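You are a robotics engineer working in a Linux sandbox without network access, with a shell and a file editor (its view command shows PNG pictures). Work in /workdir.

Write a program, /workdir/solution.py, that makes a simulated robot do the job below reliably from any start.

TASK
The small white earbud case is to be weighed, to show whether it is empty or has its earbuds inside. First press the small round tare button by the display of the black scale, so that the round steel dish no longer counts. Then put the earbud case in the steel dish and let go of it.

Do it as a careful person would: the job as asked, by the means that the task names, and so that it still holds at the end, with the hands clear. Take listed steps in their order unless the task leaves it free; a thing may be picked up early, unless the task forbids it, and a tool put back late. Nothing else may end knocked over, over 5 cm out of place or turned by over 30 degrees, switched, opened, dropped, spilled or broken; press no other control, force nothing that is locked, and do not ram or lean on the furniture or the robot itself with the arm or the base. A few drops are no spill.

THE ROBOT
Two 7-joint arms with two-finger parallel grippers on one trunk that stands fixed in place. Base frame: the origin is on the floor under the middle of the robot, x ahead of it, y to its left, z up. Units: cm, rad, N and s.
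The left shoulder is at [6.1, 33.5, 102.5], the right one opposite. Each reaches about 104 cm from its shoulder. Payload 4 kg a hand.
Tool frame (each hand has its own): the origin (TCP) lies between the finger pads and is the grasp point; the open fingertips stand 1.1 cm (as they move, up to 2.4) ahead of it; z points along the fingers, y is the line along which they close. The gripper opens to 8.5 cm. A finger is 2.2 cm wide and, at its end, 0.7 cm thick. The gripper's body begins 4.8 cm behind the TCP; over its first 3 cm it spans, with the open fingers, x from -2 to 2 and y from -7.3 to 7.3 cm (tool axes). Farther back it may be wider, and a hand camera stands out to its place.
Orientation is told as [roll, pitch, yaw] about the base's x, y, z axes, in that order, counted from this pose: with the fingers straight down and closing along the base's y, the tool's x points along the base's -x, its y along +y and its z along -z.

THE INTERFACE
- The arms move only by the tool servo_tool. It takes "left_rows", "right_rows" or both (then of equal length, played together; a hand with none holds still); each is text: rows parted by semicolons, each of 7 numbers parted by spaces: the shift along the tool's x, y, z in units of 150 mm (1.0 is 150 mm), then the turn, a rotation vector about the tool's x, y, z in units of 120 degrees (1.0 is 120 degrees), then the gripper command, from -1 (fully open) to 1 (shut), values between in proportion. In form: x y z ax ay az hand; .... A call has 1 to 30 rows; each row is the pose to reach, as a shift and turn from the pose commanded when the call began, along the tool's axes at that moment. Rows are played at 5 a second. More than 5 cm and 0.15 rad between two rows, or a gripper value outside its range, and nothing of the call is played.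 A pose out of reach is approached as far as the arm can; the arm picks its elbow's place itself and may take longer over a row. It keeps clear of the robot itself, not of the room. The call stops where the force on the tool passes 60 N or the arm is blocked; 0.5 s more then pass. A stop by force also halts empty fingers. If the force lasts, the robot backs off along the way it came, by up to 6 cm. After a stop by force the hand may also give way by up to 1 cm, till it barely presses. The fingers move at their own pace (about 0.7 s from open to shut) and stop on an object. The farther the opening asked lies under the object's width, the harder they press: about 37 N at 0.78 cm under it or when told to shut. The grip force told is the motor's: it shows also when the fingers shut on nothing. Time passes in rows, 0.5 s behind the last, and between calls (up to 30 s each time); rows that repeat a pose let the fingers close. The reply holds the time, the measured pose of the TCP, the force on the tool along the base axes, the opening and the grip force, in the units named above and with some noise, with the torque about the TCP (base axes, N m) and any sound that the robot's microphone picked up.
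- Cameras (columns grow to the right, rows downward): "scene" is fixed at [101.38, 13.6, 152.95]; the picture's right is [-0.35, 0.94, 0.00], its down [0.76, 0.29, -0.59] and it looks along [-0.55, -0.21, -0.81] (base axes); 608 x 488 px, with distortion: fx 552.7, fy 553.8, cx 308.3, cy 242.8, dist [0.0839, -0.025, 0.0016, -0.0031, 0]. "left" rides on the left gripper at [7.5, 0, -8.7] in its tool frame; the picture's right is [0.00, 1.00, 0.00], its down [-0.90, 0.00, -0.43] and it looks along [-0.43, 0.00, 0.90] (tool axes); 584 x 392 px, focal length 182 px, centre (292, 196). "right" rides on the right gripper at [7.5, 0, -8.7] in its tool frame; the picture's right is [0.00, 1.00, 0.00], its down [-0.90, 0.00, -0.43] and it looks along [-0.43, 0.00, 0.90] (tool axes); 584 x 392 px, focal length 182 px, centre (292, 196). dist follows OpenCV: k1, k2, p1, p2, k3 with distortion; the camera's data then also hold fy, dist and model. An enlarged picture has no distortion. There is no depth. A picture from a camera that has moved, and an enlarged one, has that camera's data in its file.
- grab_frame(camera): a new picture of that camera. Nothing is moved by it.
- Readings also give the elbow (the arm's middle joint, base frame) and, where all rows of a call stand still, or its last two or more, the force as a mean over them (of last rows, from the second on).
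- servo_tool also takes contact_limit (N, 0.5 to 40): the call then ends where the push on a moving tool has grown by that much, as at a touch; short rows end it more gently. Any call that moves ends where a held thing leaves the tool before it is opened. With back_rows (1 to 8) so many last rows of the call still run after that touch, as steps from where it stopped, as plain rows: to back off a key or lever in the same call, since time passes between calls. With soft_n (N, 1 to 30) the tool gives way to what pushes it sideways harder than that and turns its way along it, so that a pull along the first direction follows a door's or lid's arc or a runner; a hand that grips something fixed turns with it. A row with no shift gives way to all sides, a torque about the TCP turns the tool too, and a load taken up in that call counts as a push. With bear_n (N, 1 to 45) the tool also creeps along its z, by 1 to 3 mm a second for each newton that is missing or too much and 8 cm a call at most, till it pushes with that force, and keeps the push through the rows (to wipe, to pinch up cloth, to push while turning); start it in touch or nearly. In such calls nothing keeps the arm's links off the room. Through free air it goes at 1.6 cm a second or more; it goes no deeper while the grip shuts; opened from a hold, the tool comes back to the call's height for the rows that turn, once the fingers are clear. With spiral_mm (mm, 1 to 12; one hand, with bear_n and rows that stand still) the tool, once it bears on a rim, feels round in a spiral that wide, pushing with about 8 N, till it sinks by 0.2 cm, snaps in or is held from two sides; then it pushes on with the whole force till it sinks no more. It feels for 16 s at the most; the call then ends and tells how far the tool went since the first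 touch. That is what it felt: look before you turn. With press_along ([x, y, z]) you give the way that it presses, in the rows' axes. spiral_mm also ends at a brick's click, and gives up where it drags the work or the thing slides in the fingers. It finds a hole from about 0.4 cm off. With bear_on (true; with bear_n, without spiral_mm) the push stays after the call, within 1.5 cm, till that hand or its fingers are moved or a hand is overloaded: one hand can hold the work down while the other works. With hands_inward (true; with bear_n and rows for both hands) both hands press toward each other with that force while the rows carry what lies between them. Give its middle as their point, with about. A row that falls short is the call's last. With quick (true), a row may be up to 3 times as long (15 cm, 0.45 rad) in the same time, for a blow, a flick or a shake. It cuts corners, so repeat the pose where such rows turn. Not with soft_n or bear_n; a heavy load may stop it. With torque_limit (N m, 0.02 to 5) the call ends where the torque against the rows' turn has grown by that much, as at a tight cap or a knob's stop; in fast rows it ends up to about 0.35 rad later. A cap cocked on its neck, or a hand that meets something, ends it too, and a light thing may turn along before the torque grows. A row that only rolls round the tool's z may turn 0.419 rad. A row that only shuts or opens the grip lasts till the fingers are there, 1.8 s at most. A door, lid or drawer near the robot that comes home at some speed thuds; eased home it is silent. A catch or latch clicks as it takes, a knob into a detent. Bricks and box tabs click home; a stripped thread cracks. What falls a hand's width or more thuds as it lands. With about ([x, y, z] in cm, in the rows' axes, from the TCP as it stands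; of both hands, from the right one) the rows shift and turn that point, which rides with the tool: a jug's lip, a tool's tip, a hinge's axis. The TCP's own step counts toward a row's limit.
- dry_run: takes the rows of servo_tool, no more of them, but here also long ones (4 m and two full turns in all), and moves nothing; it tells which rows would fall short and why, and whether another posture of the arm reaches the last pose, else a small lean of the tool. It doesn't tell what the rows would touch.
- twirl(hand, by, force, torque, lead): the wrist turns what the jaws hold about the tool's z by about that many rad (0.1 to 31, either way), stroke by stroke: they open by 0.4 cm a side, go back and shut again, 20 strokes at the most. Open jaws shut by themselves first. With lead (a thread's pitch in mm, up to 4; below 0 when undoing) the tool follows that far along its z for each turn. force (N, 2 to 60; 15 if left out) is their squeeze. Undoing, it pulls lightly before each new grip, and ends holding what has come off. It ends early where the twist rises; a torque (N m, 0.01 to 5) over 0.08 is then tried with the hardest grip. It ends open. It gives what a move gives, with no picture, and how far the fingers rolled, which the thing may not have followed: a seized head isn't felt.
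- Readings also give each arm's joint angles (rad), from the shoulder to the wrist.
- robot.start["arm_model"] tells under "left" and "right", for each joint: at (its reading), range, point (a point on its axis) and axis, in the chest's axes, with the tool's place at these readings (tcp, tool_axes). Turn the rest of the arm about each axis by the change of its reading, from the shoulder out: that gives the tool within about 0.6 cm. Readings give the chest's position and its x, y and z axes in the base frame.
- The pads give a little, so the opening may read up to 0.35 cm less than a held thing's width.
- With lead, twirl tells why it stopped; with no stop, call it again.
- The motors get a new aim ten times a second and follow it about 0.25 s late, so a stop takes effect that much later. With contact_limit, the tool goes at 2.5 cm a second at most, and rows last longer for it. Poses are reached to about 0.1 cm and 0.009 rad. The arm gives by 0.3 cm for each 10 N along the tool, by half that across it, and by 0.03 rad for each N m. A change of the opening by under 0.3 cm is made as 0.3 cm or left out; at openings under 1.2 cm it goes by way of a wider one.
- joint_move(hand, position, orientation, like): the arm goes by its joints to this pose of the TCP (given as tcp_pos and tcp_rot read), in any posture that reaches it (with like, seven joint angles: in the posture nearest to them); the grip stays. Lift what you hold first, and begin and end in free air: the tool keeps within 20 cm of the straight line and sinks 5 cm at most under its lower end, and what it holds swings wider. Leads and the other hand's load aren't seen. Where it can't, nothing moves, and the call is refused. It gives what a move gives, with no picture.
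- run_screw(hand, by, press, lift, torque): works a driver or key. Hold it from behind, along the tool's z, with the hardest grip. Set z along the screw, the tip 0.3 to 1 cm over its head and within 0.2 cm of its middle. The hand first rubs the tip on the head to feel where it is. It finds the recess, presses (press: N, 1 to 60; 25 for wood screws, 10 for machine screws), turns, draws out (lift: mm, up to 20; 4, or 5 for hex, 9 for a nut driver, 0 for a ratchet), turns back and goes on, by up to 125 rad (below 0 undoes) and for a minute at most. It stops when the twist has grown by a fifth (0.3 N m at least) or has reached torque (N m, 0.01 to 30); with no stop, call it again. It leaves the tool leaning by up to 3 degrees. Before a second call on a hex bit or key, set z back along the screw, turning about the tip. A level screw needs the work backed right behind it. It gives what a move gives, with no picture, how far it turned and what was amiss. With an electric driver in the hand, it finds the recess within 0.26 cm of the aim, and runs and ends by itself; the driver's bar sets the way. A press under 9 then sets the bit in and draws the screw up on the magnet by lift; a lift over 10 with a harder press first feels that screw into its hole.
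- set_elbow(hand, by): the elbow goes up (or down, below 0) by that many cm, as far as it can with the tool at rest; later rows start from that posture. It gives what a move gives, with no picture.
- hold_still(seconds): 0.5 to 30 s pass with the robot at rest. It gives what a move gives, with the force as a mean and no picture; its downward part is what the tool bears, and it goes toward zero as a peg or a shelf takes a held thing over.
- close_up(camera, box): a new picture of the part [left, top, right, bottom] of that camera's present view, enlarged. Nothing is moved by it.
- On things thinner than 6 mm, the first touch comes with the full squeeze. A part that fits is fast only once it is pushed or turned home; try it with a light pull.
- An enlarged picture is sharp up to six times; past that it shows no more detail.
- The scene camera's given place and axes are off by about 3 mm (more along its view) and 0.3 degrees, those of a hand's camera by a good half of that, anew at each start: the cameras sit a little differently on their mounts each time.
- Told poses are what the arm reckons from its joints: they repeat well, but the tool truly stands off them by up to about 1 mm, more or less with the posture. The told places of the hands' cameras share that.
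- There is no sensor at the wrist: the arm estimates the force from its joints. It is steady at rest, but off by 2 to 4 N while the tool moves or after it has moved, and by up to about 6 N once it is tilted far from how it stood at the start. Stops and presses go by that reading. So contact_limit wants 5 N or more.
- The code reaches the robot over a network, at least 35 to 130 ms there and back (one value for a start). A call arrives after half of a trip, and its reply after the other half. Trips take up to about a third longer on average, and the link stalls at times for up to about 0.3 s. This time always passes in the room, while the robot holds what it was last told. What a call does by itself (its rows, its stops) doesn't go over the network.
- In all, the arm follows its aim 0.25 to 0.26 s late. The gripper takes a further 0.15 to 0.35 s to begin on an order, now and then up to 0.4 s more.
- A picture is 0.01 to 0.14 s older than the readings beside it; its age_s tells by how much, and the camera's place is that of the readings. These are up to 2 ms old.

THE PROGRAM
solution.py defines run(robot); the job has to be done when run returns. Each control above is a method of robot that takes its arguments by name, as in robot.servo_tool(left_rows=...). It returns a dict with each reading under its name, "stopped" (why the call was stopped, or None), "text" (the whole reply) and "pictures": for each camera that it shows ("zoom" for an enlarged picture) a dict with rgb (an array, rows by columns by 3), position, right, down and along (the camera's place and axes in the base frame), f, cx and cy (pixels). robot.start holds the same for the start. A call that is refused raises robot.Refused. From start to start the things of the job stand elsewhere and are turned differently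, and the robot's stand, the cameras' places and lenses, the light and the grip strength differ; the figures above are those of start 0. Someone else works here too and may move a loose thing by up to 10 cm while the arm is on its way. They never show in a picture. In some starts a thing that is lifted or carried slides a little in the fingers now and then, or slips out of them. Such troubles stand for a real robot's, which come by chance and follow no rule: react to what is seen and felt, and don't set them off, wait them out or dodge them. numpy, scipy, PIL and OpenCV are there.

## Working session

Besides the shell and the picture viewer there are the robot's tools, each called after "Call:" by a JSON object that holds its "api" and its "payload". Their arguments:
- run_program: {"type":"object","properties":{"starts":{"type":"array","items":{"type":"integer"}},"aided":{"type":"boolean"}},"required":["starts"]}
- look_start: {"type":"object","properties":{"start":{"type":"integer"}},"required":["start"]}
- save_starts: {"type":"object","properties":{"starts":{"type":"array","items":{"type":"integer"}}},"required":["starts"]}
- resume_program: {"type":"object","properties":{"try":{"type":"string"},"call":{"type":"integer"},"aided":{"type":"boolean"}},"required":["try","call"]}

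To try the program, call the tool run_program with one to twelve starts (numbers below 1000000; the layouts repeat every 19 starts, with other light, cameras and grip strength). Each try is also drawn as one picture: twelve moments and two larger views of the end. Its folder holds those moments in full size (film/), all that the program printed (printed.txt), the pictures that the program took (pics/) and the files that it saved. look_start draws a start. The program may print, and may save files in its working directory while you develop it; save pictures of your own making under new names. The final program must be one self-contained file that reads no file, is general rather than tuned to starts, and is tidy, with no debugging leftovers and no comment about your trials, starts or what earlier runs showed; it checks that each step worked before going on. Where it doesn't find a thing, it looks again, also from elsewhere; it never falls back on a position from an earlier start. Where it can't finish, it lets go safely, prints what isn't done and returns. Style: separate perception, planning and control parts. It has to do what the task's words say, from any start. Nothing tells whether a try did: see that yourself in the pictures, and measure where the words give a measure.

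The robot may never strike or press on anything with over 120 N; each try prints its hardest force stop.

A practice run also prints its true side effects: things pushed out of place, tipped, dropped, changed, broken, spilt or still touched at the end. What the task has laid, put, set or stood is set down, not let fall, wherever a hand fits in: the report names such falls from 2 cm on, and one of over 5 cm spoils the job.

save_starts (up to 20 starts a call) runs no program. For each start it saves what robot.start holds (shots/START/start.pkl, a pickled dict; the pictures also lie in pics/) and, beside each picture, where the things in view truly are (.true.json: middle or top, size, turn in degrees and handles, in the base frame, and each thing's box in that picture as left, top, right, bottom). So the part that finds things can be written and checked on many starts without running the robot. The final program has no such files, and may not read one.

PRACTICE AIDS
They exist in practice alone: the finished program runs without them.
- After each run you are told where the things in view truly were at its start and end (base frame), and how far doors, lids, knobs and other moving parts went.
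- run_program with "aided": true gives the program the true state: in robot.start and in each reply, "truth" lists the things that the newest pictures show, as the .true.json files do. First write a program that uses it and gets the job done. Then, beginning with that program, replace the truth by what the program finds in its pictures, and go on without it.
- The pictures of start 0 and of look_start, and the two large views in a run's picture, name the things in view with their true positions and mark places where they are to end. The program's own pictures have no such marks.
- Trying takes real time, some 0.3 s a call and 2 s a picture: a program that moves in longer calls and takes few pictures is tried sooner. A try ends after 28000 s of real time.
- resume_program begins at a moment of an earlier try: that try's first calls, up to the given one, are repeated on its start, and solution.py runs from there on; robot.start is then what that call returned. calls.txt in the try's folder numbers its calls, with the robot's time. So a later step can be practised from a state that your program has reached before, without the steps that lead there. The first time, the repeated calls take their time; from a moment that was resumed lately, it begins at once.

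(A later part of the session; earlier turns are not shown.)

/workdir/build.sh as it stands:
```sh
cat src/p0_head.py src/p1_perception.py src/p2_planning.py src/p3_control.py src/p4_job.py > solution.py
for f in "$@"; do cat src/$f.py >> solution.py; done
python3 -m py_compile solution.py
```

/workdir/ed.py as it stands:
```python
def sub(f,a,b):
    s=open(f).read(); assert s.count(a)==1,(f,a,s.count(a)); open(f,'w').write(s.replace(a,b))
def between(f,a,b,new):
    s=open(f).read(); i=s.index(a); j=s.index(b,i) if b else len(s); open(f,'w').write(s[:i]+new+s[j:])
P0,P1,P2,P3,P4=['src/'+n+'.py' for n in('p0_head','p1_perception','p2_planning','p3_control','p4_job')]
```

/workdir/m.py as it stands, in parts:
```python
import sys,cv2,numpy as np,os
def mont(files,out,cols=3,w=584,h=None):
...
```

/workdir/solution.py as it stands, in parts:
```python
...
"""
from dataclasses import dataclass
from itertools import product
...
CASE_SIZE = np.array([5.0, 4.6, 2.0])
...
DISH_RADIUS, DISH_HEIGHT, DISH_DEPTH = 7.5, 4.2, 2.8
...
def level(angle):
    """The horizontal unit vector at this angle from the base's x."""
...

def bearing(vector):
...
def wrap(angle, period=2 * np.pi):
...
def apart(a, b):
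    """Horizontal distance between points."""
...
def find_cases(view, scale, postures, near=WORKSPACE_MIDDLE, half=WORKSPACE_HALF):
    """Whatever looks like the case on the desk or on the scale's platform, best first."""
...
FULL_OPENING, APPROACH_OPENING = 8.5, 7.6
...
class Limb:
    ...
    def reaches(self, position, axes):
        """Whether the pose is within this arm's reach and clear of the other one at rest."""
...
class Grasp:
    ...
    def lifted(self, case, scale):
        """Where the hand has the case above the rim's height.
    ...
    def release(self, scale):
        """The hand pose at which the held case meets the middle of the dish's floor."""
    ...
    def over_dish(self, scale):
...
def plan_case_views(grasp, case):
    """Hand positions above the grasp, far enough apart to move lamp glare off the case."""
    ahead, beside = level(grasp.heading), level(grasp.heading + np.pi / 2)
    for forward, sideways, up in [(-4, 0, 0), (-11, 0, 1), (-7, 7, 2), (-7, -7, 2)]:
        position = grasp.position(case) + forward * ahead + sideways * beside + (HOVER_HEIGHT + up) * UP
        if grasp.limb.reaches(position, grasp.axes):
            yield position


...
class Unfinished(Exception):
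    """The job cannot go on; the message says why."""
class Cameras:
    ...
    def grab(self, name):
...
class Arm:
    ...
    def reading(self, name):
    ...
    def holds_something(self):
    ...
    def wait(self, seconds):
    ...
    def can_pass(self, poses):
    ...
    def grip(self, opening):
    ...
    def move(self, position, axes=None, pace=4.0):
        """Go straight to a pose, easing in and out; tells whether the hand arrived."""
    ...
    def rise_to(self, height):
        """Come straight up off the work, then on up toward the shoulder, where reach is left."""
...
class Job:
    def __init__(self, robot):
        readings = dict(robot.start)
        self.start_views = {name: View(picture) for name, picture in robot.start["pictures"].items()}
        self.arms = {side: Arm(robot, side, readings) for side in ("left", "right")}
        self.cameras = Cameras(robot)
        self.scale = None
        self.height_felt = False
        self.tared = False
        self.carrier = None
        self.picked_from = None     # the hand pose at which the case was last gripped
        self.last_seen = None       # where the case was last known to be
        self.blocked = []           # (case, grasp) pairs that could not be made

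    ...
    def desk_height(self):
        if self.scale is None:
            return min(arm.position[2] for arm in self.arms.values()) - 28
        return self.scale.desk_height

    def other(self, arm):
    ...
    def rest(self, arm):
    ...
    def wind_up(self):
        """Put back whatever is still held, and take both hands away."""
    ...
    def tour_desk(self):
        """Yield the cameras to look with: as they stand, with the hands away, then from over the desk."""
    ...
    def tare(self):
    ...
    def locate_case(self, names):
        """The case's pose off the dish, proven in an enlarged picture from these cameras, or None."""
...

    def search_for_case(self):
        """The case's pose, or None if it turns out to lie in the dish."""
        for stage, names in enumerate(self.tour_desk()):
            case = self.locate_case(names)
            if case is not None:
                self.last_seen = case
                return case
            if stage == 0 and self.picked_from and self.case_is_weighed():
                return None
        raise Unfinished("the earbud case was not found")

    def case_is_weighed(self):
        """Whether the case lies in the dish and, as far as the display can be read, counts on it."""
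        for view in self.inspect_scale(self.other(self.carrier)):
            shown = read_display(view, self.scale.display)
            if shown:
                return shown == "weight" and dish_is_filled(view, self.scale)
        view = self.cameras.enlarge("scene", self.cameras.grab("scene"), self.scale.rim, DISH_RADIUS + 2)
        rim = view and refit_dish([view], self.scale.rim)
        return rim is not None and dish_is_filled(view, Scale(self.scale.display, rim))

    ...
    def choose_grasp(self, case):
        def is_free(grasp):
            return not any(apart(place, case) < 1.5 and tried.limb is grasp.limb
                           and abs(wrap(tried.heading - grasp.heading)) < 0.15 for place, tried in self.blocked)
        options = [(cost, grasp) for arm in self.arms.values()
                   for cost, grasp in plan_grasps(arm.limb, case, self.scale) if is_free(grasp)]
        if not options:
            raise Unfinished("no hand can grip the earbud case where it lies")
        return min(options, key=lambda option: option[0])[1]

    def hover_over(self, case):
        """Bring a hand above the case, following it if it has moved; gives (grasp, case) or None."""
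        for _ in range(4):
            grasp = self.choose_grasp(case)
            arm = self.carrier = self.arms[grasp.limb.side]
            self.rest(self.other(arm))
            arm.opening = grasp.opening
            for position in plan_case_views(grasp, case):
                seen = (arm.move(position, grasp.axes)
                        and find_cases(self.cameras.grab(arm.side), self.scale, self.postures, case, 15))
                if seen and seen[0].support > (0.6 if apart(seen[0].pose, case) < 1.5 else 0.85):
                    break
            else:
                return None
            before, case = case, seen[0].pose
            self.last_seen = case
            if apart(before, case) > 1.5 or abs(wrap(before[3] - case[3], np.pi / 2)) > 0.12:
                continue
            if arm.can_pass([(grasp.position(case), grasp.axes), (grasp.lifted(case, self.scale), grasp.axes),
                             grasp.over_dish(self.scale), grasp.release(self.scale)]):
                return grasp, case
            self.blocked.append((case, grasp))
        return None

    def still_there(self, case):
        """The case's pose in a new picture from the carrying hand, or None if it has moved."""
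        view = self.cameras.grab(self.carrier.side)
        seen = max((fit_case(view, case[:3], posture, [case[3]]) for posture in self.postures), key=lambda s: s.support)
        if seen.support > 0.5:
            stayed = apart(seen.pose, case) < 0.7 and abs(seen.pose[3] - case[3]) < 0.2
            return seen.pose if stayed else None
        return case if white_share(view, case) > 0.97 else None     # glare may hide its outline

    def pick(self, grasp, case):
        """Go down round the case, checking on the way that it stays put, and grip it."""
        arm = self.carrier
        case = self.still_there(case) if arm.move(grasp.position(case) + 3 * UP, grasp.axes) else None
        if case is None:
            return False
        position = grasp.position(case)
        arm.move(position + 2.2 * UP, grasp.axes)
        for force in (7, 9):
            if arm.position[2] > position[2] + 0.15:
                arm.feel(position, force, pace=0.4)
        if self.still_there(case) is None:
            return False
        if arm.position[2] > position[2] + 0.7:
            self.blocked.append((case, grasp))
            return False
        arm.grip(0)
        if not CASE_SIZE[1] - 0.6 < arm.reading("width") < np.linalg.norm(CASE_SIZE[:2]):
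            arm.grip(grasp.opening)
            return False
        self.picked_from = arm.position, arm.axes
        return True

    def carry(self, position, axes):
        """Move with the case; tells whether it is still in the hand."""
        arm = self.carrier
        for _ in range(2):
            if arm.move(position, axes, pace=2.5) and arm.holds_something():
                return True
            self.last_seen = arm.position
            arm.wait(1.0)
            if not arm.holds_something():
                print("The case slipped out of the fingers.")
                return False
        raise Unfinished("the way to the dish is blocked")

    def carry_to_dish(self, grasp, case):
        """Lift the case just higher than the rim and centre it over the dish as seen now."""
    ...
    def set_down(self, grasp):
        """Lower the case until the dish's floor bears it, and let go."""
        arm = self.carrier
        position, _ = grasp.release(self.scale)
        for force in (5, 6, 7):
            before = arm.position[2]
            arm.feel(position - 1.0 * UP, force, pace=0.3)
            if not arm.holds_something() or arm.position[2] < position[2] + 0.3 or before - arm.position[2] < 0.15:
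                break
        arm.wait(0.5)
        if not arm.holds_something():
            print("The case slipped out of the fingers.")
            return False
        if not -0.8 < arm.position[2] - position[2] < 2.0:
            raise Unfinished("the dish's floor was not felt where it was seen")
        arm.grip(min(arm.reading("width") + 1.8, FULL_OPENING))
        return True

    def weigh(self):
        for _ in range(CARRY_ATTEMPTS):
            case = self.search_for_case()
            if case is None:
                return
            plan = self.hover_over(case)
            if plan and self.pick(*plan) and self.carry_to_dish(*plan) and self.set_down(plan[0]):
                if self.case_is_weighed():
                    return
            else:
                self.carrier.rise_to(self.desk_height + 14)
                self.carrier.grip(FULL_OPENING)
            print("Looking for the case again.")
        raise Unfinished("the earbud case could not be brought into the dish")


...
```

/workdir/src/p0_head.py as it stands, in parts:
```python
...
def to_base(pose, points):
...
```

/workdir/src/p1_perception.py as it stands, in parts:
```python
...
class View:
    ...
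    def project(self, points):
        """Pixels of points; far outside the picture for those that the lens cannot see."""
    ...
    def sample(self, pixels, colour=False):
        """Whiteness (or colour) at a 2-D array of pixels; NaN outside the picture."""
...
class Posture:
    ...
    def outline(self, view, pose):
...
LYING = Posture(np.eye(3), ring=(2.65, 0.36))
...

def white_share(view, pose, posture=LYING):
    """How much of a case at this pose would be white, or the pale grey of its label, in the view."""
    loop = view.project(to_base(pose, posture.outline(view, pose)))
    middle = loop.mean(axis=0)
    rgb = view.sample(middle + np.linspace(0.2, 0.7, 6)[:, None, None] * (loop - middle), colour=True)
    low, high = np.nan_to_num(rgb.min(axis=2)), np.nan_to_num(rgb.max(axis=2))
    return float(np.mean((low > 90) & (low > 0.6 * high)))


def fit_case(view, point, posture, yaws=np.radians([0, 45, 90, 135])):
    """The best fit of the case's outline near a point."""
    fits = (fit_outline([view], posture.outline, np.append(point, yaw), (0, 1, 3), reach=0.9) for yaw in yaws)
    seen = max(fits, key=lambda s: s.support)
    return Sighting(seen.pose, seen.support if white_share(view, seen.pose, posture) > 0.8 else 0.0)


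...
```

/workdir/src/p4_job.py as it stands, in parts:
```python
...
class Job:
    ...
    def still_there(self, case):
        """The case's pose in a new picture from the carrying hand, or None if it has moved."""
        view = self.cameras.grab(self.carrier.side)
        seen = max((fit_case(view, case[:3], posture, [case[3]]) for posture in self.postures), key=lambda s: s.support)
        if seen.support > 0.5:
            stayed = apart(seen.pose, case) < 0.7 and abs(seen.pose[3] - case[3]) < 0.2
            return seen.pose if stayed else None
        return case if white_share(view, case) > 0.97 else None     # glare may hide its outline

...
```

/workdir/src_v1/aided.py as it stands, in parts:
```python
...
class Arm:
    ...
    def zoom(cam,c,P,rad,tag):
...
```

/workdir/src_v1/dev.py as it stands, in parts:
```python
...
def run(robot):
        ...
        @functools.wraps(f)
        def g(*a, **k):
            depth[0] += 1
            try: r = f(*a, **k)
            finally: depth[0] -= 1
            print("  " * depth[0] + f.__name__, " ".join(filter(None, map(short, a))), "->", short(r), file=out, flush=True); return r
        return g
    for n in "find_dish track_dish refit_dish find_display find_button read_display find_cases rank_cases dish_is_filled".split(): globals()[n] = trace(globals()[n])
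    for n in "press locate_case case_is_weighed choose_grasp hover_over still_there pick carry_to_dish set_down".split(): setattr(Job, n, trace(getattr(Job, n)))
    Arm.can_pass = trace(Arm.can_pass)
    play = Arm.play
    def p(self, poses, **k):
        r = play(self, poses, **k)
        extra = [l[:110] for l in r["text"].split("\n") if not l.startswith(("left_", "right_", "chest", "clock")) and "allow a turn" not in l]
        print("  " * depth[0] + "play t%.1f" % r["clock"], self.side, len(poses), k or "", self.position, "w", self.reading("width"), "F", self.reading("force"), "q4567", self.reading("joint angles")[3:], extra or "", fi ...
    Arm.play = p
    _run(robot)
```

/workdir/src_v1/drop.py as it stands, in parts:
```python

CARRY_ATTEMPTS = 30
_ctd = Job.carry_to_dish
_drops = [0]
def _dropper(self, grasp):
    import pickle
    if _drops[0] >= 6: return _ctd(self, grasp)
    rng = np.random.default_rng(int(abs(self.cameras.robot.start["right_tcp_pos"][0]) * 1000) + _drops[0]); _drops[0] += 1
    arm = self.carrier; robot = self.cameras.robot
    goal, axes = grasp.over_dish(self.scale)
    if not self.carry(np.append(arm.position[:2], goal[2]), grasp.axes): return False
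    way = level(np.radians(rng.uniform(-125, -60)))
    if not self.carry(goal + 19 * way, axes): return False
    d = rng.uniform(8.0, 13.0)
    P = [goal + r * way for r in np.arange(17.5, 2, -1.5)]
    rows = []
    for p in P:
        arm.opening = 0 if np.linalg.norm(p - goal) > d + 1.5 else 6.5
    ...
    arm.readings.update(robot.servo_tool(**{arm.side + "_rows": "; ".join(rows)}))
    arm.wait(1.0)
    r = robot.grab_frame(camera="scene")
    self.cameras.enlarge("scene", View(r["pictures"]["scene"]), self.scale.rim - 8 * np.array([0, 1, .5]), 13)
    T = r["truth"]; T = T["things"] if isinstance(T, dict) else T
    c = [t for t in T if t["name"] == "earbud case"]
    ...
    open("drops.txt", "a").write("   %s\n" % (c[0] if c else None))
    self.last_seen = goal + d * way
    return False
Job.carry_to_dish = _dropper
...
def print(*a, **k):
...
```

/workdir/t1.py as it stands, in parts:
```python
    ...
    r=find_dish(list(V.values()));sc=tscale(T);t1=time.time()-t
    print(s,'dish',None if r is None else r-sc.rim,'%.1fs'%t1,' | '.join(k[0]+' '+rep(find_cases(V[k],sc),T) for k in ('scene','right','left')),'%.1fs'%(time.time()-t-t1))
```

```bash
cd /workdir && python3 - <<'E'
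from ed import *
between(P1,'def white_share','def fit_case','''def white_share(view, pose, posture=LYING):
    """How much of a case at this pose would be plain white, or the bluish grey of its label, in the view."""
    loop = view.project(to_base(pose, posture.outline(view, pose)))
    middle = loop.mean(axis=0)
    rgb = np.nan_to_num(view.sample(middle + np.linspace(0.2, 0.7, 6)[:, None, None] * (loop - middle), colour=True))
    low, high, blue = rgb.min(axis=2), rgb.max(axis=2), rgb[..., 2]
    speckle = np.abs(low - (np.roll(low, 2, axis=1) + np.roll(low, -2, axis=1)) / 2)
    return float(np.mean((low > 90) & (low > 0.6 * high) & (blue > 0.78 * high) & (speckle < 7)))


''')
sub(P1,'white_share(view, seen.pose, posture) > 0.8','white_share(view, seen.pose, posture) > 0.75')
sub(P4,'white_share(view, case) > 0.97','white_share(view, case) > 0.93')
E
sed -i 's/find_cases(V\[k\],sc)/find_cases(V[k],sc,[LYING])/' t1.py; python3 t1.py $(seq 0 19) | cut -c1-170; python3 t7.py | cut -c1-80; python3 t9.py 2>&1 | tail -8
```

```text
0 dish [ 0.14 -0.15 -0.07] 1.0s s 0.89 d0.23 y  0 | r 0.81 d0.37 y  2 BAD 0.48 [ 40. -35.] | l 0.89 d0.30 y -1 BAD 0.62 [ 91. -62.] 0.7s
1 dish [-0.32  0.09  0.35] 1.2s s 1.00 d0.78 y -0 | r 1.00 d0.23 y -1 BAD 0.72 [ 87. -41.] | l 1.00 d0.31 y  0 BAD 0.69 [101.  30.] 0.7s
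2 dish [-0.46 -0.14 -0.94] 1.0s s 1.00 d0.83 y  0 | r 0.58 d0.17 y -1 BAD 0.70 [ 92. -41.] | l 0.80 d0.28 y -3 BAD 0.64 [ 92. -50.] 0.8s
3 dish [-0.37  0.69 -0.04] 1.0s s 1.00 d0.76 y -1 BAD 0.48 [44. 57.] | r 1.00 d0.08 y  0 BAD 0.67 [ 87. -46.] | l 1.00 d0.30 y  1 BAD 0.70 [90. 34.] 0.6s
4 dish [ 0.06 -0.33 -0.04] 1.1s s 1.00 d0.62 y  0 | r 1.00 d0.34 y  0 BAD 0.78 [ 92. -10.] | l 1.00 d0.11 y -0 BAD 0.56 [98. 36.] 0.7s
5 dish [ 0.25 -0.19 -0.32] 0.9s s 1.00 d0.40 y -1 | r 1.00 d0.17 y  2 BAD 0.72 [ 87. -46.] | l 1.00 d0.12 y -2 BAD 0.67 [ 87. -48.] 0.7s
6 dish [-0.31 -0.16  0.12] 1.1s s 1.00 d0.62 y  1 BAD 0.47 [56. 16.] | r 1.00 d0.13 y -1 BAD 0.72 [ 82. -41.] | l 0.97 d0.16 y -4 BAD 0.59 [ 82. -43.] 0.6s
7 dish [-0.38 -0.46 -0.  ] 1.3s s 0.95 d0.59 y -1 BAD 0.52 [ 99. -15.] | r 0.95 d0.42 y -8 BAD 0.72 [ 92. -45.] | l       --        BAD 0.61 [88. 60.] 0.7s
8 dish [-0.25  0.38  0.17] 1.0s s 0.95 d0.51 y -0 BAD 0.52 [ 83. -54.] | r 1.00 d0.33 y  1 BAD 0.48 [89. -2.] | l 1.00 d0.55 y -1 BAD 0.61 [ 87. -49.] 0.8s
9 dish [-0.17 -0.77  0.08] 0.9s s 1.00 d1.07 y  1 | r 0.92 d0.34 y  0 BAD 0.75 [ 92. -46.] | l 0.98 d0.29 y -0 BAD 0.67 [ 92. -54.] 0.6s
10 dish [ 0.   -0.45  0.05] 1.1s s 0.98 d0.43 y -0 | r 0.98 d0.13 y  0 BAD 0.59 [76.  9.] | l 1.00 d0.49 y -0 BAD 0.75 [87. 38.] 0.5s
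11 dish [-0.55 -0.33  0.42] 1.0s s 0.66 d0.81 y  1 BAD 0.61 [65. 55.] | r 1.00 d0.16 y  1 BAD 0.72 [ 87. -46.] | l 1.00 d0.51 y  3 BAD 0.72 [ 87. -54.] 0.8s
12 dish [-0.36  0.28  0.27] 0.9s s 0.92 d0.59 y  2 BAD 0.55 [99. -9.] | r 1.00 d0.53 y  2 BAD 0.73 [ 93. -36.] | l 1.00 d0.14 y  3 BAD 0.66 [ 92. -44.] 0.7s
13 dish [-0.01 -0.13 -0.51] 1.1s s 0.83 d0.46 y  1 BAD 0.62 [72. 54.] | r 0.97 d0.32 y  1 BAD 0.48 [ 91. -29.] | l 0.88 d0.52 y 83 BAD 0.73 [91. 28.] 0.6s
14 dish [-0.29 -0.41  0.04] 1.1s s 1.00 d0.73 y -0 BAD 0.47 [ 77. -53.] | r 1.00 d0.19 y -0 BAD 0.64 [ 82. -46.] | l 1.00 d0.45 y -2 BAD 0.73 [ 81. -30.] 0.6s
15 dish [-0.12 -0.03  0.15] 0.9s s 1.00 d0.54 y -0 BAD 0.53 [58. 46.] | r 0.97 d0.18 y  0 BAD 0.64 [ 43. -29.] | l       --        BAD 0.67 [105.  32.] 0.8s
16 dish [ 0.08 -0.39  0.13] 0.9s s 1.00 d0.54 y -1 BAD 0.59 [67. 16.] | r 1.00 d0.15 y  7 BAD 0.73 [ 92. -41.] | l 1.00 d0.29 y -2 BAD 0.86 [105.  38.] 0.6s
17 dish [-0.09 -0.27  0.14] 1.1s s       --        | r 0.97 d0.20 y  7 BAD 0.56 [ 80. -61.] | l       --        BAD 0.67 [ 82. -38.] 0.6s
18 dish [ 0.28 -0.18  0.14] 0.9s s 1.00 d0.32 y  0 BAD 0.48 [83.  9.] | r 0.98 d0.06 y -2 BAD 0.72 [ 92. -36.] | l 0.77 d1.02 y  8 BAD 0.97 [107.  42.] 0.7s
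19 dish [ 0.56 -0.09 -0.31] 1.0s s 0.95 d0.82 y -1 | r 1.00 d0.21 y -2 BAD 0.69 [ 93. -46.] | l 1.00 d0.37 y  2 BAD 0.84 [106.  32.] 0.6s
1100_scene.png   8 0.45 d19.4 y  35 |                 | 0.45 d11.8 y -44 0.6s
1102_right.png   8                 |                 |                 0.5s
1111_left.png    4 0.59 d2.4 y  69 | 0.89 d0.3 y  31 | 0.97 d0.1 y -51 0.5s
1112_zoom.png    12 0.58 d2.2 y -19 | 0.84 d0.2 y  27 | 0.97 d0.1 y -55 0.5s
1114_scene.png   8                 | 0.88 d0.4 y  34 | 1.00 d0.5 y -55 0.4s
1123_left.png    6 0.75 d2.3 y  38 | 0.70 d0.5 y  34 | 1.00 d0.1 y -54 0.4s
1124_scene.png   8                 | 0.88 d0.4 y  34 | 1.00 d0.5 y -55 0.4s
1125_zoom.png    39                 | 0.80 d0.4 y  34 | 1.00 d0.5 y -55 0.2s
1126_zoom.png    27 0.75 d2.3 y  38 | 0.52 d0.8 y   9 | 0.91 d0.1 y -52 0.2s
1129_right.png   9                 | 0.70 d0.1 y  36 | 0.91 d0.2 y -54 0.4s
1131_right.png   9                 |                 |                 0.5s
1133_right.png   8 0.67 d9.9 y -48 | 0.70 d0.3 y  37 | 1.00 d0.3 y -54 0.4s
1135_right.png   8                 |                 |                 0.5s
471_scene.png    6 0.94 d0.6 y  54 | 0.56 d0.7 y -43 | 0.73 d0.9 y  49 0.5s
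473_right.png    8 1.00 d0.2 y  55 | 0.66 d6.8 y  83 | 0.58 d6.5 y  -6 0.5s
474_zoom.png     20 1.00 d0.2 y  55 | 0.67 d7.2 y  89 | 0.62 d6.9 y  -1 0.5s
476_right.png    8 0.98 d0.3 y  55 |                 |                 0.5s
479_right.png    12 0.83 d0.1 y  54 |                 |                 0.7s
170_scene.png    7 1.00 d0.6 y -39 | 0.52 d0.6 y -76 | 0.53 d12.6 y   1 0.9s
172_right.png    8 0.53 d5.1 y -82 |                 | 0.45 d0.6 y -35 0.5s
173_zoom.png     19                 | 0.50 d0.3 y  57 | 0.48 d0.5 y -33 0.5s
174_zoom.png     37 0.89 d0.6 y -39 | 0.47 d0.6 y -79 | 0.47 d0.6 y  10 0.1s
178_left.png     9 0.84 d0.4 y -44 | 0.45 d7.1 y -90 |                 0.7s
181_left.png     12 0.48 d0.5 y -45 |                 |                 0.8s
184_left.png     15 0.58 d0.7 y  40 |                 | 0.45 d0.9 y  64 0.7s
 [  0.26   0.93 179.76   0.69]
 [  0.36   0.96 205.01   0.82]
 [  0.87   1.   243.7    0.97]
 [  2.4    1.   254.64   1.  ]
 [  3.28   1.   254.74   1.  ]
 [  5.5    1.   254.75   1.  ]]
[  0.75   2.    17.77  26.64   6.29   1.   253.2    0.89]
[  0.67   0.   -12.16 -38.85   1.56    nan 235.31    nan]
```

```bash
cd /workdir && python3 - <<'E'
from ed import *
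sub(P1,'(low > 90)','(low > 70)')
sub(P0,'from dataclasses import dataclass','from contextlib import suppress\nfrom dataclasses import dataclass')
sub(P4,'''        self.scale = None
''','''        self.lowest_hand = min(arm.position[2] for arm in self.arms.values())
        self.scale = None
''')
sub(P4,'''        if self.scale is None:
            return min(arm.position[2] for arm in self.arms.values()) - 28
        return self.scale.desk_height
''','''        """As seen at the scale; until then, a height that keeps the hands about as high as they began."""
        return self.scale.desk_height if self.scale else self.lowest_hand - 28
''')
between(P4,'    def search_for_case','    def case_is_weighed','''    def search_for_case(self):
        for names in self.tour_desk():
            case = self.locate_case(names)
            if case is not None:
                self.last_seen = case
                return case
        raise Unfinished("the earbud case was not found")

''')
between(P4,'    def hover_over','    def still_there','''    def hover_over(self, case):
        """Bring a hand above the case, following it if it has moved; gives (grasp, case) or None."""
        for _ in range(4):
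            grasp = self.choose_grasp(case)
            arm = self.carrier = self.arms[grasp.limb.side]
            self.rest(self.other(arm))
            arm.opening = grasp.opening
            before, case = case, self.look_down_on(grasp, case)
            if case is None:
                self.failed.append((grasp, before))
                return None
            self.last_seen = case
            if apart(before, case) > 1.5 or abs(wrap(before[3] - case[3], np.pi / 2)) > 0.12:
                continue
            if arm.can_pass([(grasp.position(case), grasp.axes), (grasp.lifted(case, self.scale), grasp.axes),
                             grasp.over_dish(self.scale), grasp.release(self.scale)]):
                return grasp, case
            self.failed.append((grasp, case))
        return None

    def look_down_on(self, grasp, case):
        """The case's pose as the carrying hand sees it from above the grasp, or None."""
        for position in plan_case_views(grasp, case):
            if self.carrier.move(position, grasp.axes):
                seen = find_cases(self.cameras.grab(self.carrier.side), self.scale, self.postures, case, 15)
                if seen and seen[0].support > (0.6 if apart(seen[0].pose, case) < 1.5 else 0.85):
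                    return seen[0].pose
        return None

''')
sub(P4,'''        self.blocked = []           # (case, grasp) pairs that could not be made''','''        self.failed = []            # (grasp, case) pairs that came to nothing''')
sub(P4,'''        def is_free(grasp):
            return not any(apart(place, case) < 1.5 and tried.limb is grasp.limb
                           and abs(wrap(tried.heading - grasp.heading)) < 0.15 for place, tried in self.blocked)''','''        def is_new(grasp):
            return not any(apart(place, case) < 1.5 and tried.limb is grasp.limb
                           and abs(wrap(tried.heading - grasp.heading)) < 0.15 for tried, place in self.failed)''')
sub(P4,'if is_free(grasp)]','if is_new(grasp)]')
sub(P4,'''        if self.still_there(case) is None:
            return False
        if arm.position[2] > position[2] + 0.7:
            self.blocked.append((case, grasp.heading))
            return False
'''.replace('grasp.heading','grasp'),'''        if arm.position[2] > position[2] + 0.7 or self.still_there(case) is None:
            return False
''')
sub(P4,'if not CASE_SIZE[1] - 0.6 < arm.reading("width")','if not CASE_SIZE[2] - 0.5 < arm.reading("width")')
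sub(P4,'''            self.last_seen = arm.position
            arm.wait(1.0)
            if not arm.holds_something():
                print("The case slipped out of the fingers.")
                return False
''','''            arm.wait(1.0)
            if not arm.holds_something():
                return False
''')
sub(P4,'''        """Lower the case until the dish's floor bears it, and let go."""''','''        """Lower the case until the dish's floor bears it, and let go; tells whether it was held that far."""''')
sub(P4,'''        if not arm.holds_something():
            print("The case slipped out of the fingers.")
            return False
''','''        if not arm.holds_something():
            return False
''')
between(P4,'    def weigh(self):','','''    def transfer_case(self):
        """One attempt to move the case; tells whether it got as far as the dish."""
        plan = self.hover_over(self.search_for_case())
        if plan is None:
            return False
        grasp, case = plan
        arm, picked = self.carrier, self.pick(grasp, case)
        if picked:
            if not (self.carry_to_dish(grasp, case) and self.set_down(grasp)):
                print("The case slipped out of the fingers.")
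            self.last_seen = arm.position
        else:
            self.failed.append(plan)
        arm.rise_to(self.desk_height + 14)
        arm.grip(FULL_OPENING)
        return picked and apart(self.last_seen, self.scale.rim) < DISH_RADIUS + 6

    def weigh(self):
        for _ in range(CARRY_ATTEMPTS):
            if self.transfer_case() and self.case_is_weighed():
                return
            print("Looking for the case again.")
        raise Unfinished("the earbud case could not be brought into the dish")


def run(robot):
    job = Job(robot)
    try:
        job.tare()
        job.weigh()
        print("Done: the earbud case lies in the dish of the tared scale.")
    except (Unfinished, robot.Refused) as reason:
        left = "putting the case in the dish" if job.tared else "taring the scale and putting the case in the dish"
        print(f"Not done: {left} ({reason}).")
    with suppress(robot.Refused):
        job.wind_up()
''')
sub('src/dev.py','hover_over still_there','hover_over look_down_on still_there')
D='src/drop.py'
sub(D,'def _dropper(self, grasp):','def _dropper(self, grasp, case):')
sub(D,'_ctd(self, grasp)','_ctd(self, grasp, case)')
sub(D,'if not self.carry(goal + 19 * way, axes): return False','''while not arm.limb.reaches(goal + 19 * way, axes): way = level(bearing(way) - 0.1) if bearing(way) > -2.3 else level(np.pi / 2)
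    if not self.carry(goal + 19 * way, axes): return False''')
sub(D,'    self.last_seen = goal + d * way\n','')
sub(D,'rng.uniform(8.0, 13.0)','rng.uniform(9.3, 12.5)')
sub(D,'CARRY_ATTEMPTS = 30','CARRY_ATTEMPTS = 16')
E
sh build.sh dev drop; python3 -m pyflakes solution.py 2>&1 | head
```

```text
python3.13: No module named pyflakes
```

Call:
{"api": "run_program", "payload": {"starts": [5,14,2,9,1,13], "aided": true}}

```text
start 5: the program ran to its end; ended at 275 s after 190 calls; force stops 0; side effects: none; picture: runs/009_start5/film.png
truly, at the start (base frame, cm): kitchen scale tare button middle [60.4, -0.5, 75.9], slid to -0.0 (shut 0.0, open 0.2); earbud case middle [67.0, -36.6, 75.0], turned 92.0 degrees; parts dish middle [70.8, 5.0, 77.9], turned -90.0 degrees; kitchen scale middle [69.0, 5.0, 74.9], turned -90.0 degrees
truly, at the end (base frame, cm): kitchen scale tare button middle [60.4, -0.5, 75.9], slid to -0.0 (shut 0.0, open 0.2); earbud case middle [70.6, 4.9, 78.2], turned 65.0 degrees; parts dish middle [70.8, 5.0, 77.9], turned -90.0 degrees; white foam tray middle [71.5, 60.0, 75.1], turned -93.0 degrees
truly, parts that move: kitchen scale tare button slides from 0 (shut) to 2 (open) mm: -0 at the start, -0 to 1.5 on the way, -0 at the end; soldering station power button slides from 0 (shut) to 2 (open) mm: -0 at the start, -0 to -0 on the way, -0 at the end; temperature dial turns from 0 (shut) to 270 (open) degrees: 135 at the start, 135 to 135 on the way, 135 at the end; top desk drawer unit drawer slides from 0 (shut) to 455 (open) mm: 0 at the start, 0 to 0 on the way, 0 at the end; middle desk drawer unit drawer slides from 0 (shut) to 455 (open) mm: 0 at the start, 0 to 0 on the way, 0 at the end
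Done: the earbud case lies in the dish of the tared scale.

start 14: the program ran to its end; ended at 302 s after 198 calls; force stops 0; side effects: none; picture: runs/009_start14/film.png
truly, at the start (base frame, cm): kitchen scale tare button middle [55.4, -0.5, 75.9], slid to -0.0 (shut 0.0, open 0.2); earbud case middle [54.1, -36.4, 75.0], turned -83.0 degrees; parts dish middle [65.8, 5.0, 77.9], turned -90.0 degrees; kitchen scale middle [64.0, 5.0, 74.9], turned -90.0 degrees
truly, at the end (base frame, cm): kitchen scale tare button middle [55.4, -0.5, 75.9], slid to -0.0 (shut 0.0, open 0.2); earbud case middle [65.9, 5.1, 78.2], turned -26.0 degrees; parts dish middle [65.8, 5.0, 77.9], turned -90.0 degrees; white foam tray middle [66.5, 60.0, 75.1], turned -93.0 degrees
truly, parts that move: kitchen scale tare button slides from 0 (shut) to 2 (open) mm: -0 at the start, -0 to 1.5 on the way, -0 at the end; soldering station power button slides from 0 (shut) to 2 (open) mm: -0 at the start, -0 to -0 on the way, -0 at the end; temperature dial turns from 0 (shut) to 270 (open) degrees: 135 at the start, 135 to 135 on the way, 135 at the end; top desk drawer unit drawer slides from 0 (shut) to 455 (open) mm: 0 at the start, 0 to 0 on the way, 0 at the end
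Done: the earbud case lies in the dish of the tared scale.

start 2: the program ran to its end; ended at 360 s after 231 calls; force stops 0; side effects: none; picture: runs/009_start2/film.png
truly, at the start (base frame, cm): kitchen scale tare button middle [65.4, 4.5, 75.9], slid to -0.0 (shut 0.0, open 0.2); earbud case middle [67.0, -7.1, 75.0], turned -101.0 degrees; parts dish middle [75.8, 10.0, 77.9], turned -90.0 degrees; kitchen scale middle [74.0, 10.0, 74.9], turned -90.0 degrees
truly, at the end (base frame, cm): kitchen scale tare button middle [65.4, 4.5, 75.9], slid to -0.0 (shut 0.0, open 0.2); earbud case middle [75.7, 9.8, 78.2], turned 121.0 degrees; parts dish middle [75.8, 10.0, 77.9], turned -90.0 degrees
truly, parts that move: kitchen scale tare button slides from 0 (shut) to 2 (open) mm: -0 at the start, -0 to 2 on the way, -0 at the end; soldering station power button slides from 0 (shut) to 2 (open) mm: -0 at the start, -0 to -0 on the way, -0 at the end; temperature dial turns from 0 (shut) to 270 (open) degrees: 135 at the start, 135 to 135 on the way, 135 at the end; top desk drawer unit drawer slides from 0 (shut) to 455 (open) mm: 0 at the start, 0 to 0 on the way, 0 at the end
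Done: the earbud case lies in the dish of the tared scale.

start 9: the program ran to its end; ended at 307 s after 199 calls; force stops 0; side effects: none; picture: runs/009_start9/film.png
truly, at the start (base frame, cm): kitchen scale tare button middle [65.4, -0.5, 75.9], slid to -0.0 (shut 0.0, open 0.2); earbud case middle [76.1, -23.2, 75.0], turned -133.0 degrees; parts dish middle [75.8, 5.0, 77.9], turned -90.0 degrees
truly, at the end (base frame, cm): kitchen scale tare button middle [65.4, -0.5, 75.9], slid to -0.0 (shut 0.0, open 0.2); earbud case middle [75.7, 4.8, 78.2], turned -152.0 degrees; parts dish middle [75.8, 5.0, 77.9], turned -90.0 degrees
truly, parts that move: kitchen scale tare button slides from 0 (shut) to 2 (open) mm: -0 at the start, -0 to 1.5 on the way, -0 at the end; soldering station power button slides from 0 (shut) to 2 (open) mm: -0 at the start, -0 to -0 on the way, -0 at the end; temperature dial turns from 0 (shut) to 270 (open) degrees: 135 at the start, 135 to 135 on the way, 135 at the end; top desk drawer unit drawer slides from 0 (shut) to 455 (open) mm: 0 at the start, 0 to 0 on the way, 0 at the end; tester power button slides from 0 (shut) to 2 (open) mm: -0 at the start, -0 to -0 on the way, -0 at the end
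Done: the earbud case lies in the dish of the tared scale.

start 1: the program ran to its end; ended at 202 s after 149 calls; force stops 0; side effects: none; picture: runs/009_start1/film.png
truly, at the start (base frame, cm): kitchen scale tare button middle [60.4, 4.5, 75.9], slid to -0.0 (shut 0.0, open 0.2); earbud case middle [60.1, -24.6, 75.0], turned -34.0 degrees; parts dish middle [70.8, 10.0, 77.9], turned -90.0 degrees; kitchen scale middle [69.0, 10.0, 74.9], turned -90.0 degrees; mint spare pickup middle [83.2, 34.0, 74.9], turned -96.0 degrees
truly, at the end (base frame, cm): kitchen scale tare button middle [60.4, 4.5, 75.9], slid to -0.0 (shut 0.0, open 0.2); earbud case middle [70.8, 9.9, 78.2], turned 70.0 degrees; parts dish middle [70.8, 10.0, 77.9], turned -90.0 degrees
truly, parts that move: kitchen scale tare button slides from 0 (shut) to 2 (open) mm: -0 at the start, -0 to 1.5 on the way, -0 at the end; soldering station power button slides from 0 (shut) to 2 (open) mm: -0 at the start, -0 to -0 on the way, -0 at the end; temperature dial turns from 0 (shut) to 270 (open) degrees: 135 at the start, 135 to 135 on the way, 135 at the end; top desk drawer unit drawer slides from 0 (shut) to 455 (open) mm: 0 at the start, 0 to 0 on the way, 0 at the end
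Done: the earbud case lies in the dish of the tared scale.

start 13: the program ran to its end; ended at 325 s after 211 calls; force stops 0; side effects: none; picture: runs/009_start13/film.png
truly, at the start (base frame, cm): kitchen scale tare button middle [65.4, -0.5, 75.9], slid to -0.0 (shut 0.0, open 0.2); earbud case middle [82.0, -36.1, 75.0], turned -9.0 degrees; parts dish middle [75.8, 5.0, 77.9], turned -90.0 degrees; kitchen scale middle [74.0, 5.0, 74.9], turned -90.0 degrees
truly, at the end (base frame, cm): kitchen scale tare button middle [65.4, -0.5, 75.9], slid to -0.0 (shut 0.0, open 0.2); earbud case middle [75.9, 5.3, 78.2], turned -42.0 degrees; parts dish middle [75.8, 5.0, 77.9], turned -90.0 degrees
truly, parts that move: kitchen scale tare button slides from 0 (shut) to 2 (open) mm: -0 at the start, -0 to 1.5 on the way, -0 at the end; soldering station power button slides from 0 (shut) to 2 (open) mm: -0 at the start, -0 to -0 on the way, -0 at the end; temperature dial turns from 0 (shut) to 270 (open) degrees: 135 at the start, 135 to 135 on the way, 135 at the end; top desk drawer unit drawer slides from 0 (shut) to 455 (open) mm: 0 at the start, 0 to 0 on the way, 0 at the end; rubber cup of the mixer slides from 0 (shut) to 4 (open) mm: -0 at the start, -0 to -0 on the way, -0 at the end; middle desk drawer unit drawer slides from 0 (shut) to 455 (open) mm: 0 at the start, 0 to 0 on the way, 0 at the end; tester power button slides from 0 (shut) to 2 (open) mm: -0 at the start, -0 to -0 on the way, -0 at the end
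Done: the earbud case lies in the dish of the tared scale.
```

```bash
cd /workdir && for s in 5 14 2 9 1 13; do echo -n "$s: "; python3 - <<E
import re
L=open('runs/009_start$s/drops.txt').read().split('\n')
print('; '.join(a[11:].strip()+' t%s'%(eval(b) or {}).get('tilt',0) for a,b in zip(L[::2],L[1::2])))
E
done; grep -n "click\|thud" runs/009_start2/trace.txt | sed 's/q4567 \[[^]]*\]//' | cut -c1-170; grep -H "pick.*False\|over .*None\|look_down.*None\|locate_case.*None\|out of reach\|pass.*False" runs/009*/trace.txt | cut -c1-140; python3 - <<'E'
from m import mont
import glob
def key(p): return int(p.split('/')[-1].split('_')[0])
mont([sorted(glob.glob(f'runs/009_start{s}/pics/*zoom.png'),key=key)[-1] for s in (5,14,2,9,1,13)],'view/a.png',6,260,180)
E
```

```text
5: [  0.8 -12.4  75. ] t0; [ -9.  -18.4  75. ] t180; [ -6.4 -13.9  75. ] t0
14: [ 13.6 -13.4  75. ] t180; [  4.3 -10.8  76.5] t90; 4.6 -12.2  75. ] t180; [ -4.7 -17.7  75. ] t0
2: [ -4.7 -11.9  75. ] t180; [  6.5 -12.2  75. ] t0; [ -3.1 -13.8  75. ] t0; [  6.3 -15.   75. ] t0; -2.2 -11.9  75. ] t0; [  1.5 -12.6  75. ] t0
9: [  0.8 -16.2  75. ] t0; [-6.1 -8.1 76.8] t0; [ -3.2 -11.8  75. ] t0; [  3.  -16.3  75. ] t180; [  2.5 -12.4  75. ] t180; [ -5.2 -11.2  75. ] t180
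1: 13: [ -2.1 -12.1  75. ] t0; [  0.2 -11.7  75. ] t0; [ -1.1 -12.8  75. ] t180; [  7.3 -11.2  75. ] t0; [ -0.6 -13.6  75. ] t0; [  7.6 -11.3  75. ] t180
47:  play t52.6 left 19 {'contact_limit': 16} [65.45  4.58 78.16] w 0.0 F [-5.3, 4.2, 14.7]  ['heard: click']
runs/009_start13/trace.txt:pick Grasp(right h-8 t18 r18 o7.6) [ 81.77 -36.07  75.05  -0.16] -> False
runs/009_start14/trace.txt:pick Grasp(right h6 t2 r2 o7.6) [ 53.97 -36.57  75.04   1.7 ] -> FalseTraceback (most recent call last):
  File "<stdin>", line 2, in <module>
FileNotFoundError: [Errno 2] No such file or directory: 'runs/009_start1/drops.txt'
```

View /workdir/view/a.png

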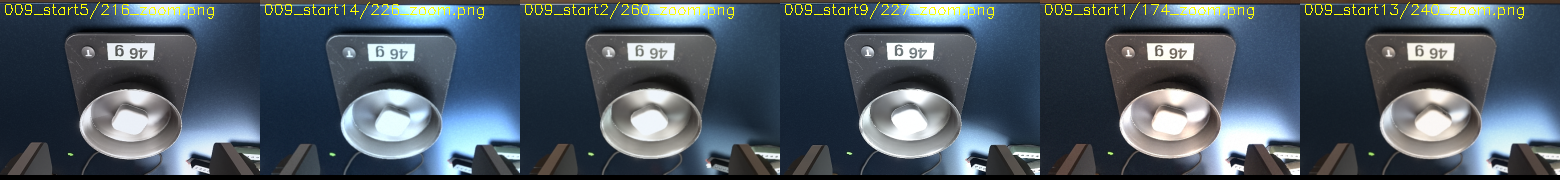

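```bash
cd /workdir && head -52 runs/009_start2/trace.txt | grep -v "refit_dish\|track_dish" | sed 's/q4567 \[[^]]*\]//' | cut -c1-200; echo; grep  "pick\|left the tool\|dropper\|locate_case" runs/009_start1/trace.txt | sed 's/q4567 \[[^]]*\]//' | cut -c1-150
```

```text
find_dish [, , ] -> [75.34  9.86 79.06]
play t3.6 right 9  [ 44.02 -42.01 103.08] w 8.51 F [2.1, 1.1, 1.5]  
play t6.2 left 10  [60.54  9.89 95.18] w 8.51 F [1.7, 0.6, 1.4]  
play t8.2 left 6  [63.3  21.31 93.03] w 8.51 F [0.4, 1.9, 0.9]  
play t10.9 left 10  [63.35 -0.58 93.12] w 8.51 F [0.7, 0.7, 0.8]  
play t12.9 left 6  [67.53  9.96 94.53] w 8.51 F [1.0, -1.2, 0.2]  
find_display [75.85  9.98 79.89] -> None
play t16.2 left 11  [74.63 33.92 96.14] w 8.51 F [0.9, 0.4, 0.1]  
find_display [75.92  9.79 79.66] -> None
find_dish [, , ] -> [74.76 11.27 77.42]
play t21.8 left 14  [ 43.94  41.85 101.49] w 8.51 F [-0.6, 0.2, 0.6]  
play t27.0 right 23  [60.1  11.21 93.51] w 8.51 F [1.8, -0.5, 1.8]  
play t29.0 right 6  [62.79  0.96 91.39] w 8.51 F [2.0, 1.2, 0.5]  
play t31.4 right 8  [74.49 -9.7  94.3 ] w 8.51 F [1.2, 0.9, 1.7]  
find_dish [, , ] -> [75.72  9.85 80.08]
play t37.6 right 19  [ 44.03 -42.03 104.15] w 8.51 F [3.2, 1.2, 0.0]  
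play t41.2 left 15  [61.07  9.87 96.34] w 8.51 F [1.0, 1.5, 0.4]  
find_display [75.85  9.97 79.91] -> [65.52 10.01 75.71 -0.  ]
find_button [65.52 10.01 75.71 -0.  ] -> [65.46  4.55 76.01]
  play t43.8 left 7  [65.45  4.58 84.54] w 0.0 F [0.8, 0.7, 1.1]  
  play t47.0 left 13 {'contact_limit': 10} [65.5   4.52 79.53] w 0.0 F [0.5, -0.3, 1.2]  
  play t48.2 left 3  [65.5   4.52 79.55] w 0.0 F [0.4, -0.4, 1.2]  
  play t52.6 left 19 {'contact_limit': 16} [65.45  4.58 78.16] w 0.0 F [-5.3, 4.2, 14.7]  ['heard: click']
  play t53.8 left 3  [65.47  4.61 82.15] w 0.0 F [0.3, 0.3, -0.5]  
  play t55.0 left 3  [65.38  4.56 83.19] w 0.0 F [1.4, 0.5, -0.3]  
  play t56.2 left 3  [64.88  4.83 84.3 ] w 0.0 F [1.0, 1.3, 0.4]  
press left [65.46  4.55 76.01] 16 -> True
play t58.2 left 7  [61.12 10.05 96.11] w 8.48 F [1.4, 0.0, 0.2]  

locate_case [scene, left, right] -> [ 59.38 -24.42  75.05  -0.59]
pick Grasp(right h-34 t15 r15 o7.6) [ 60.05 -24.41  75.05  -0.59] -> True
  play t46.4 right 15  [ 70.12 -10.77  84.45] w 3.31 F [-0.4, -0.4, 0.8]  ['stopped in row 12 (right hand): the held thing left the tool; the commande
_dropper Grasp(right h-34 t15 r15 o7.6) [ 60.05 -24.41  75.05  -0.59] -> False
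locate_case [scene, left, right] -> [ 69.01 -10.61  75.05  -0.1 ]
pick Grasp(right h-6 t15 r15 o7.6) [ 69.57 -10.67  75.05  -0.1 ] -> True
  play t66.4 right 6  [ 69.35 -10.63  84.28] w 3.0 F [0.4, -0.5, -1.6]  ['stopped in row 5 (right hand): the held thing left the tool; the commanded p
_dropper Grasp(right h-6 t15 r15 o7.6) [ 69.57 -10.67  75.05  -0.1 ] -> False
locate_case [scene, left, right] -> [68.28 -9.85 75.05  0.1 ]
pick Grasp(right h5 t15 r15 o7.6) [68.84 -9.95 75.05  0.08] -> True
  play t87.0 right 7  [63.06 -7.91 84.52] w 3.19 F [1.8, 0.3, 0.2]  ['stopped in row 6 (right hand): the held thing left the tool; the commanded pose 
_dropper Grasp(right h5 t15 r15 o7.6) [68.84 -9.95 75.05  0.08] -> False
locate_case [scene, left, right] -> [66.52 -8.64 75.05  0.67]
pick Grasp(left h-52 t12 r12 o7.6) [67.14 -8.93 75.05  0.68] -> True
  play t113.7 left 6  [66.88 -8.59 84.25] w 3.64 F [-1.8, 0.1, 2.6]  ['stopped in row 5 (left hand): the held thing left the tool; the commanded pose 
_dropper Grasp(left h-52 t12 r12 o7.6) [67.14 -8.93 75.05  0.68] -> False
locate_case [scene, left, right] -> [66.52 -8.45 75.05  0.75]
pick Grasp(left h-47 t12 r12 o7.6) [67.14 -8.73 75.05  0.76] -> True
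  play t132.1 left 6  [66.91 -8.48 84.3 ] w 2.52 F [-3.3, 1.3, -0.6]  ['stopped in row 5 (left hand): the held thing left the tool; the commanded pose
_dropper Grasp(left h-47 t12 r12 o7.6) [67.14 -8.73 75.05  0.76] -> False
locate_case [scene, left, right] -> [63.51 -8.8  75.05  0.98]
pick Grasp(left h-34 t7 r7 o7.6) [64.15 -9.09 75.05  0.99] -> True
  play t151.2 left 6  [64.03 -9.18 84.55] w 3.29 F [-1.8, 0.6, 0.5]  ['stopped in row 6 (left hand): the held thing left the tool; the commanded pose 
_dropper Grasp(left h-34 t7 r7 o7.6) [64.15 -9.09 75.05  0.99] -> False
locate_case [scene, left, right] -> [57.39 -4.82 75.05  0.95]
pick Grasp(left h-36 t0 r0 o7.6) [58.13 -5.17 75.05  0.95] -> True
_dropper Grasp(left h-36 t0 r0 o7.6) [58.13 -5.17 75.05  0.95] -> True
```

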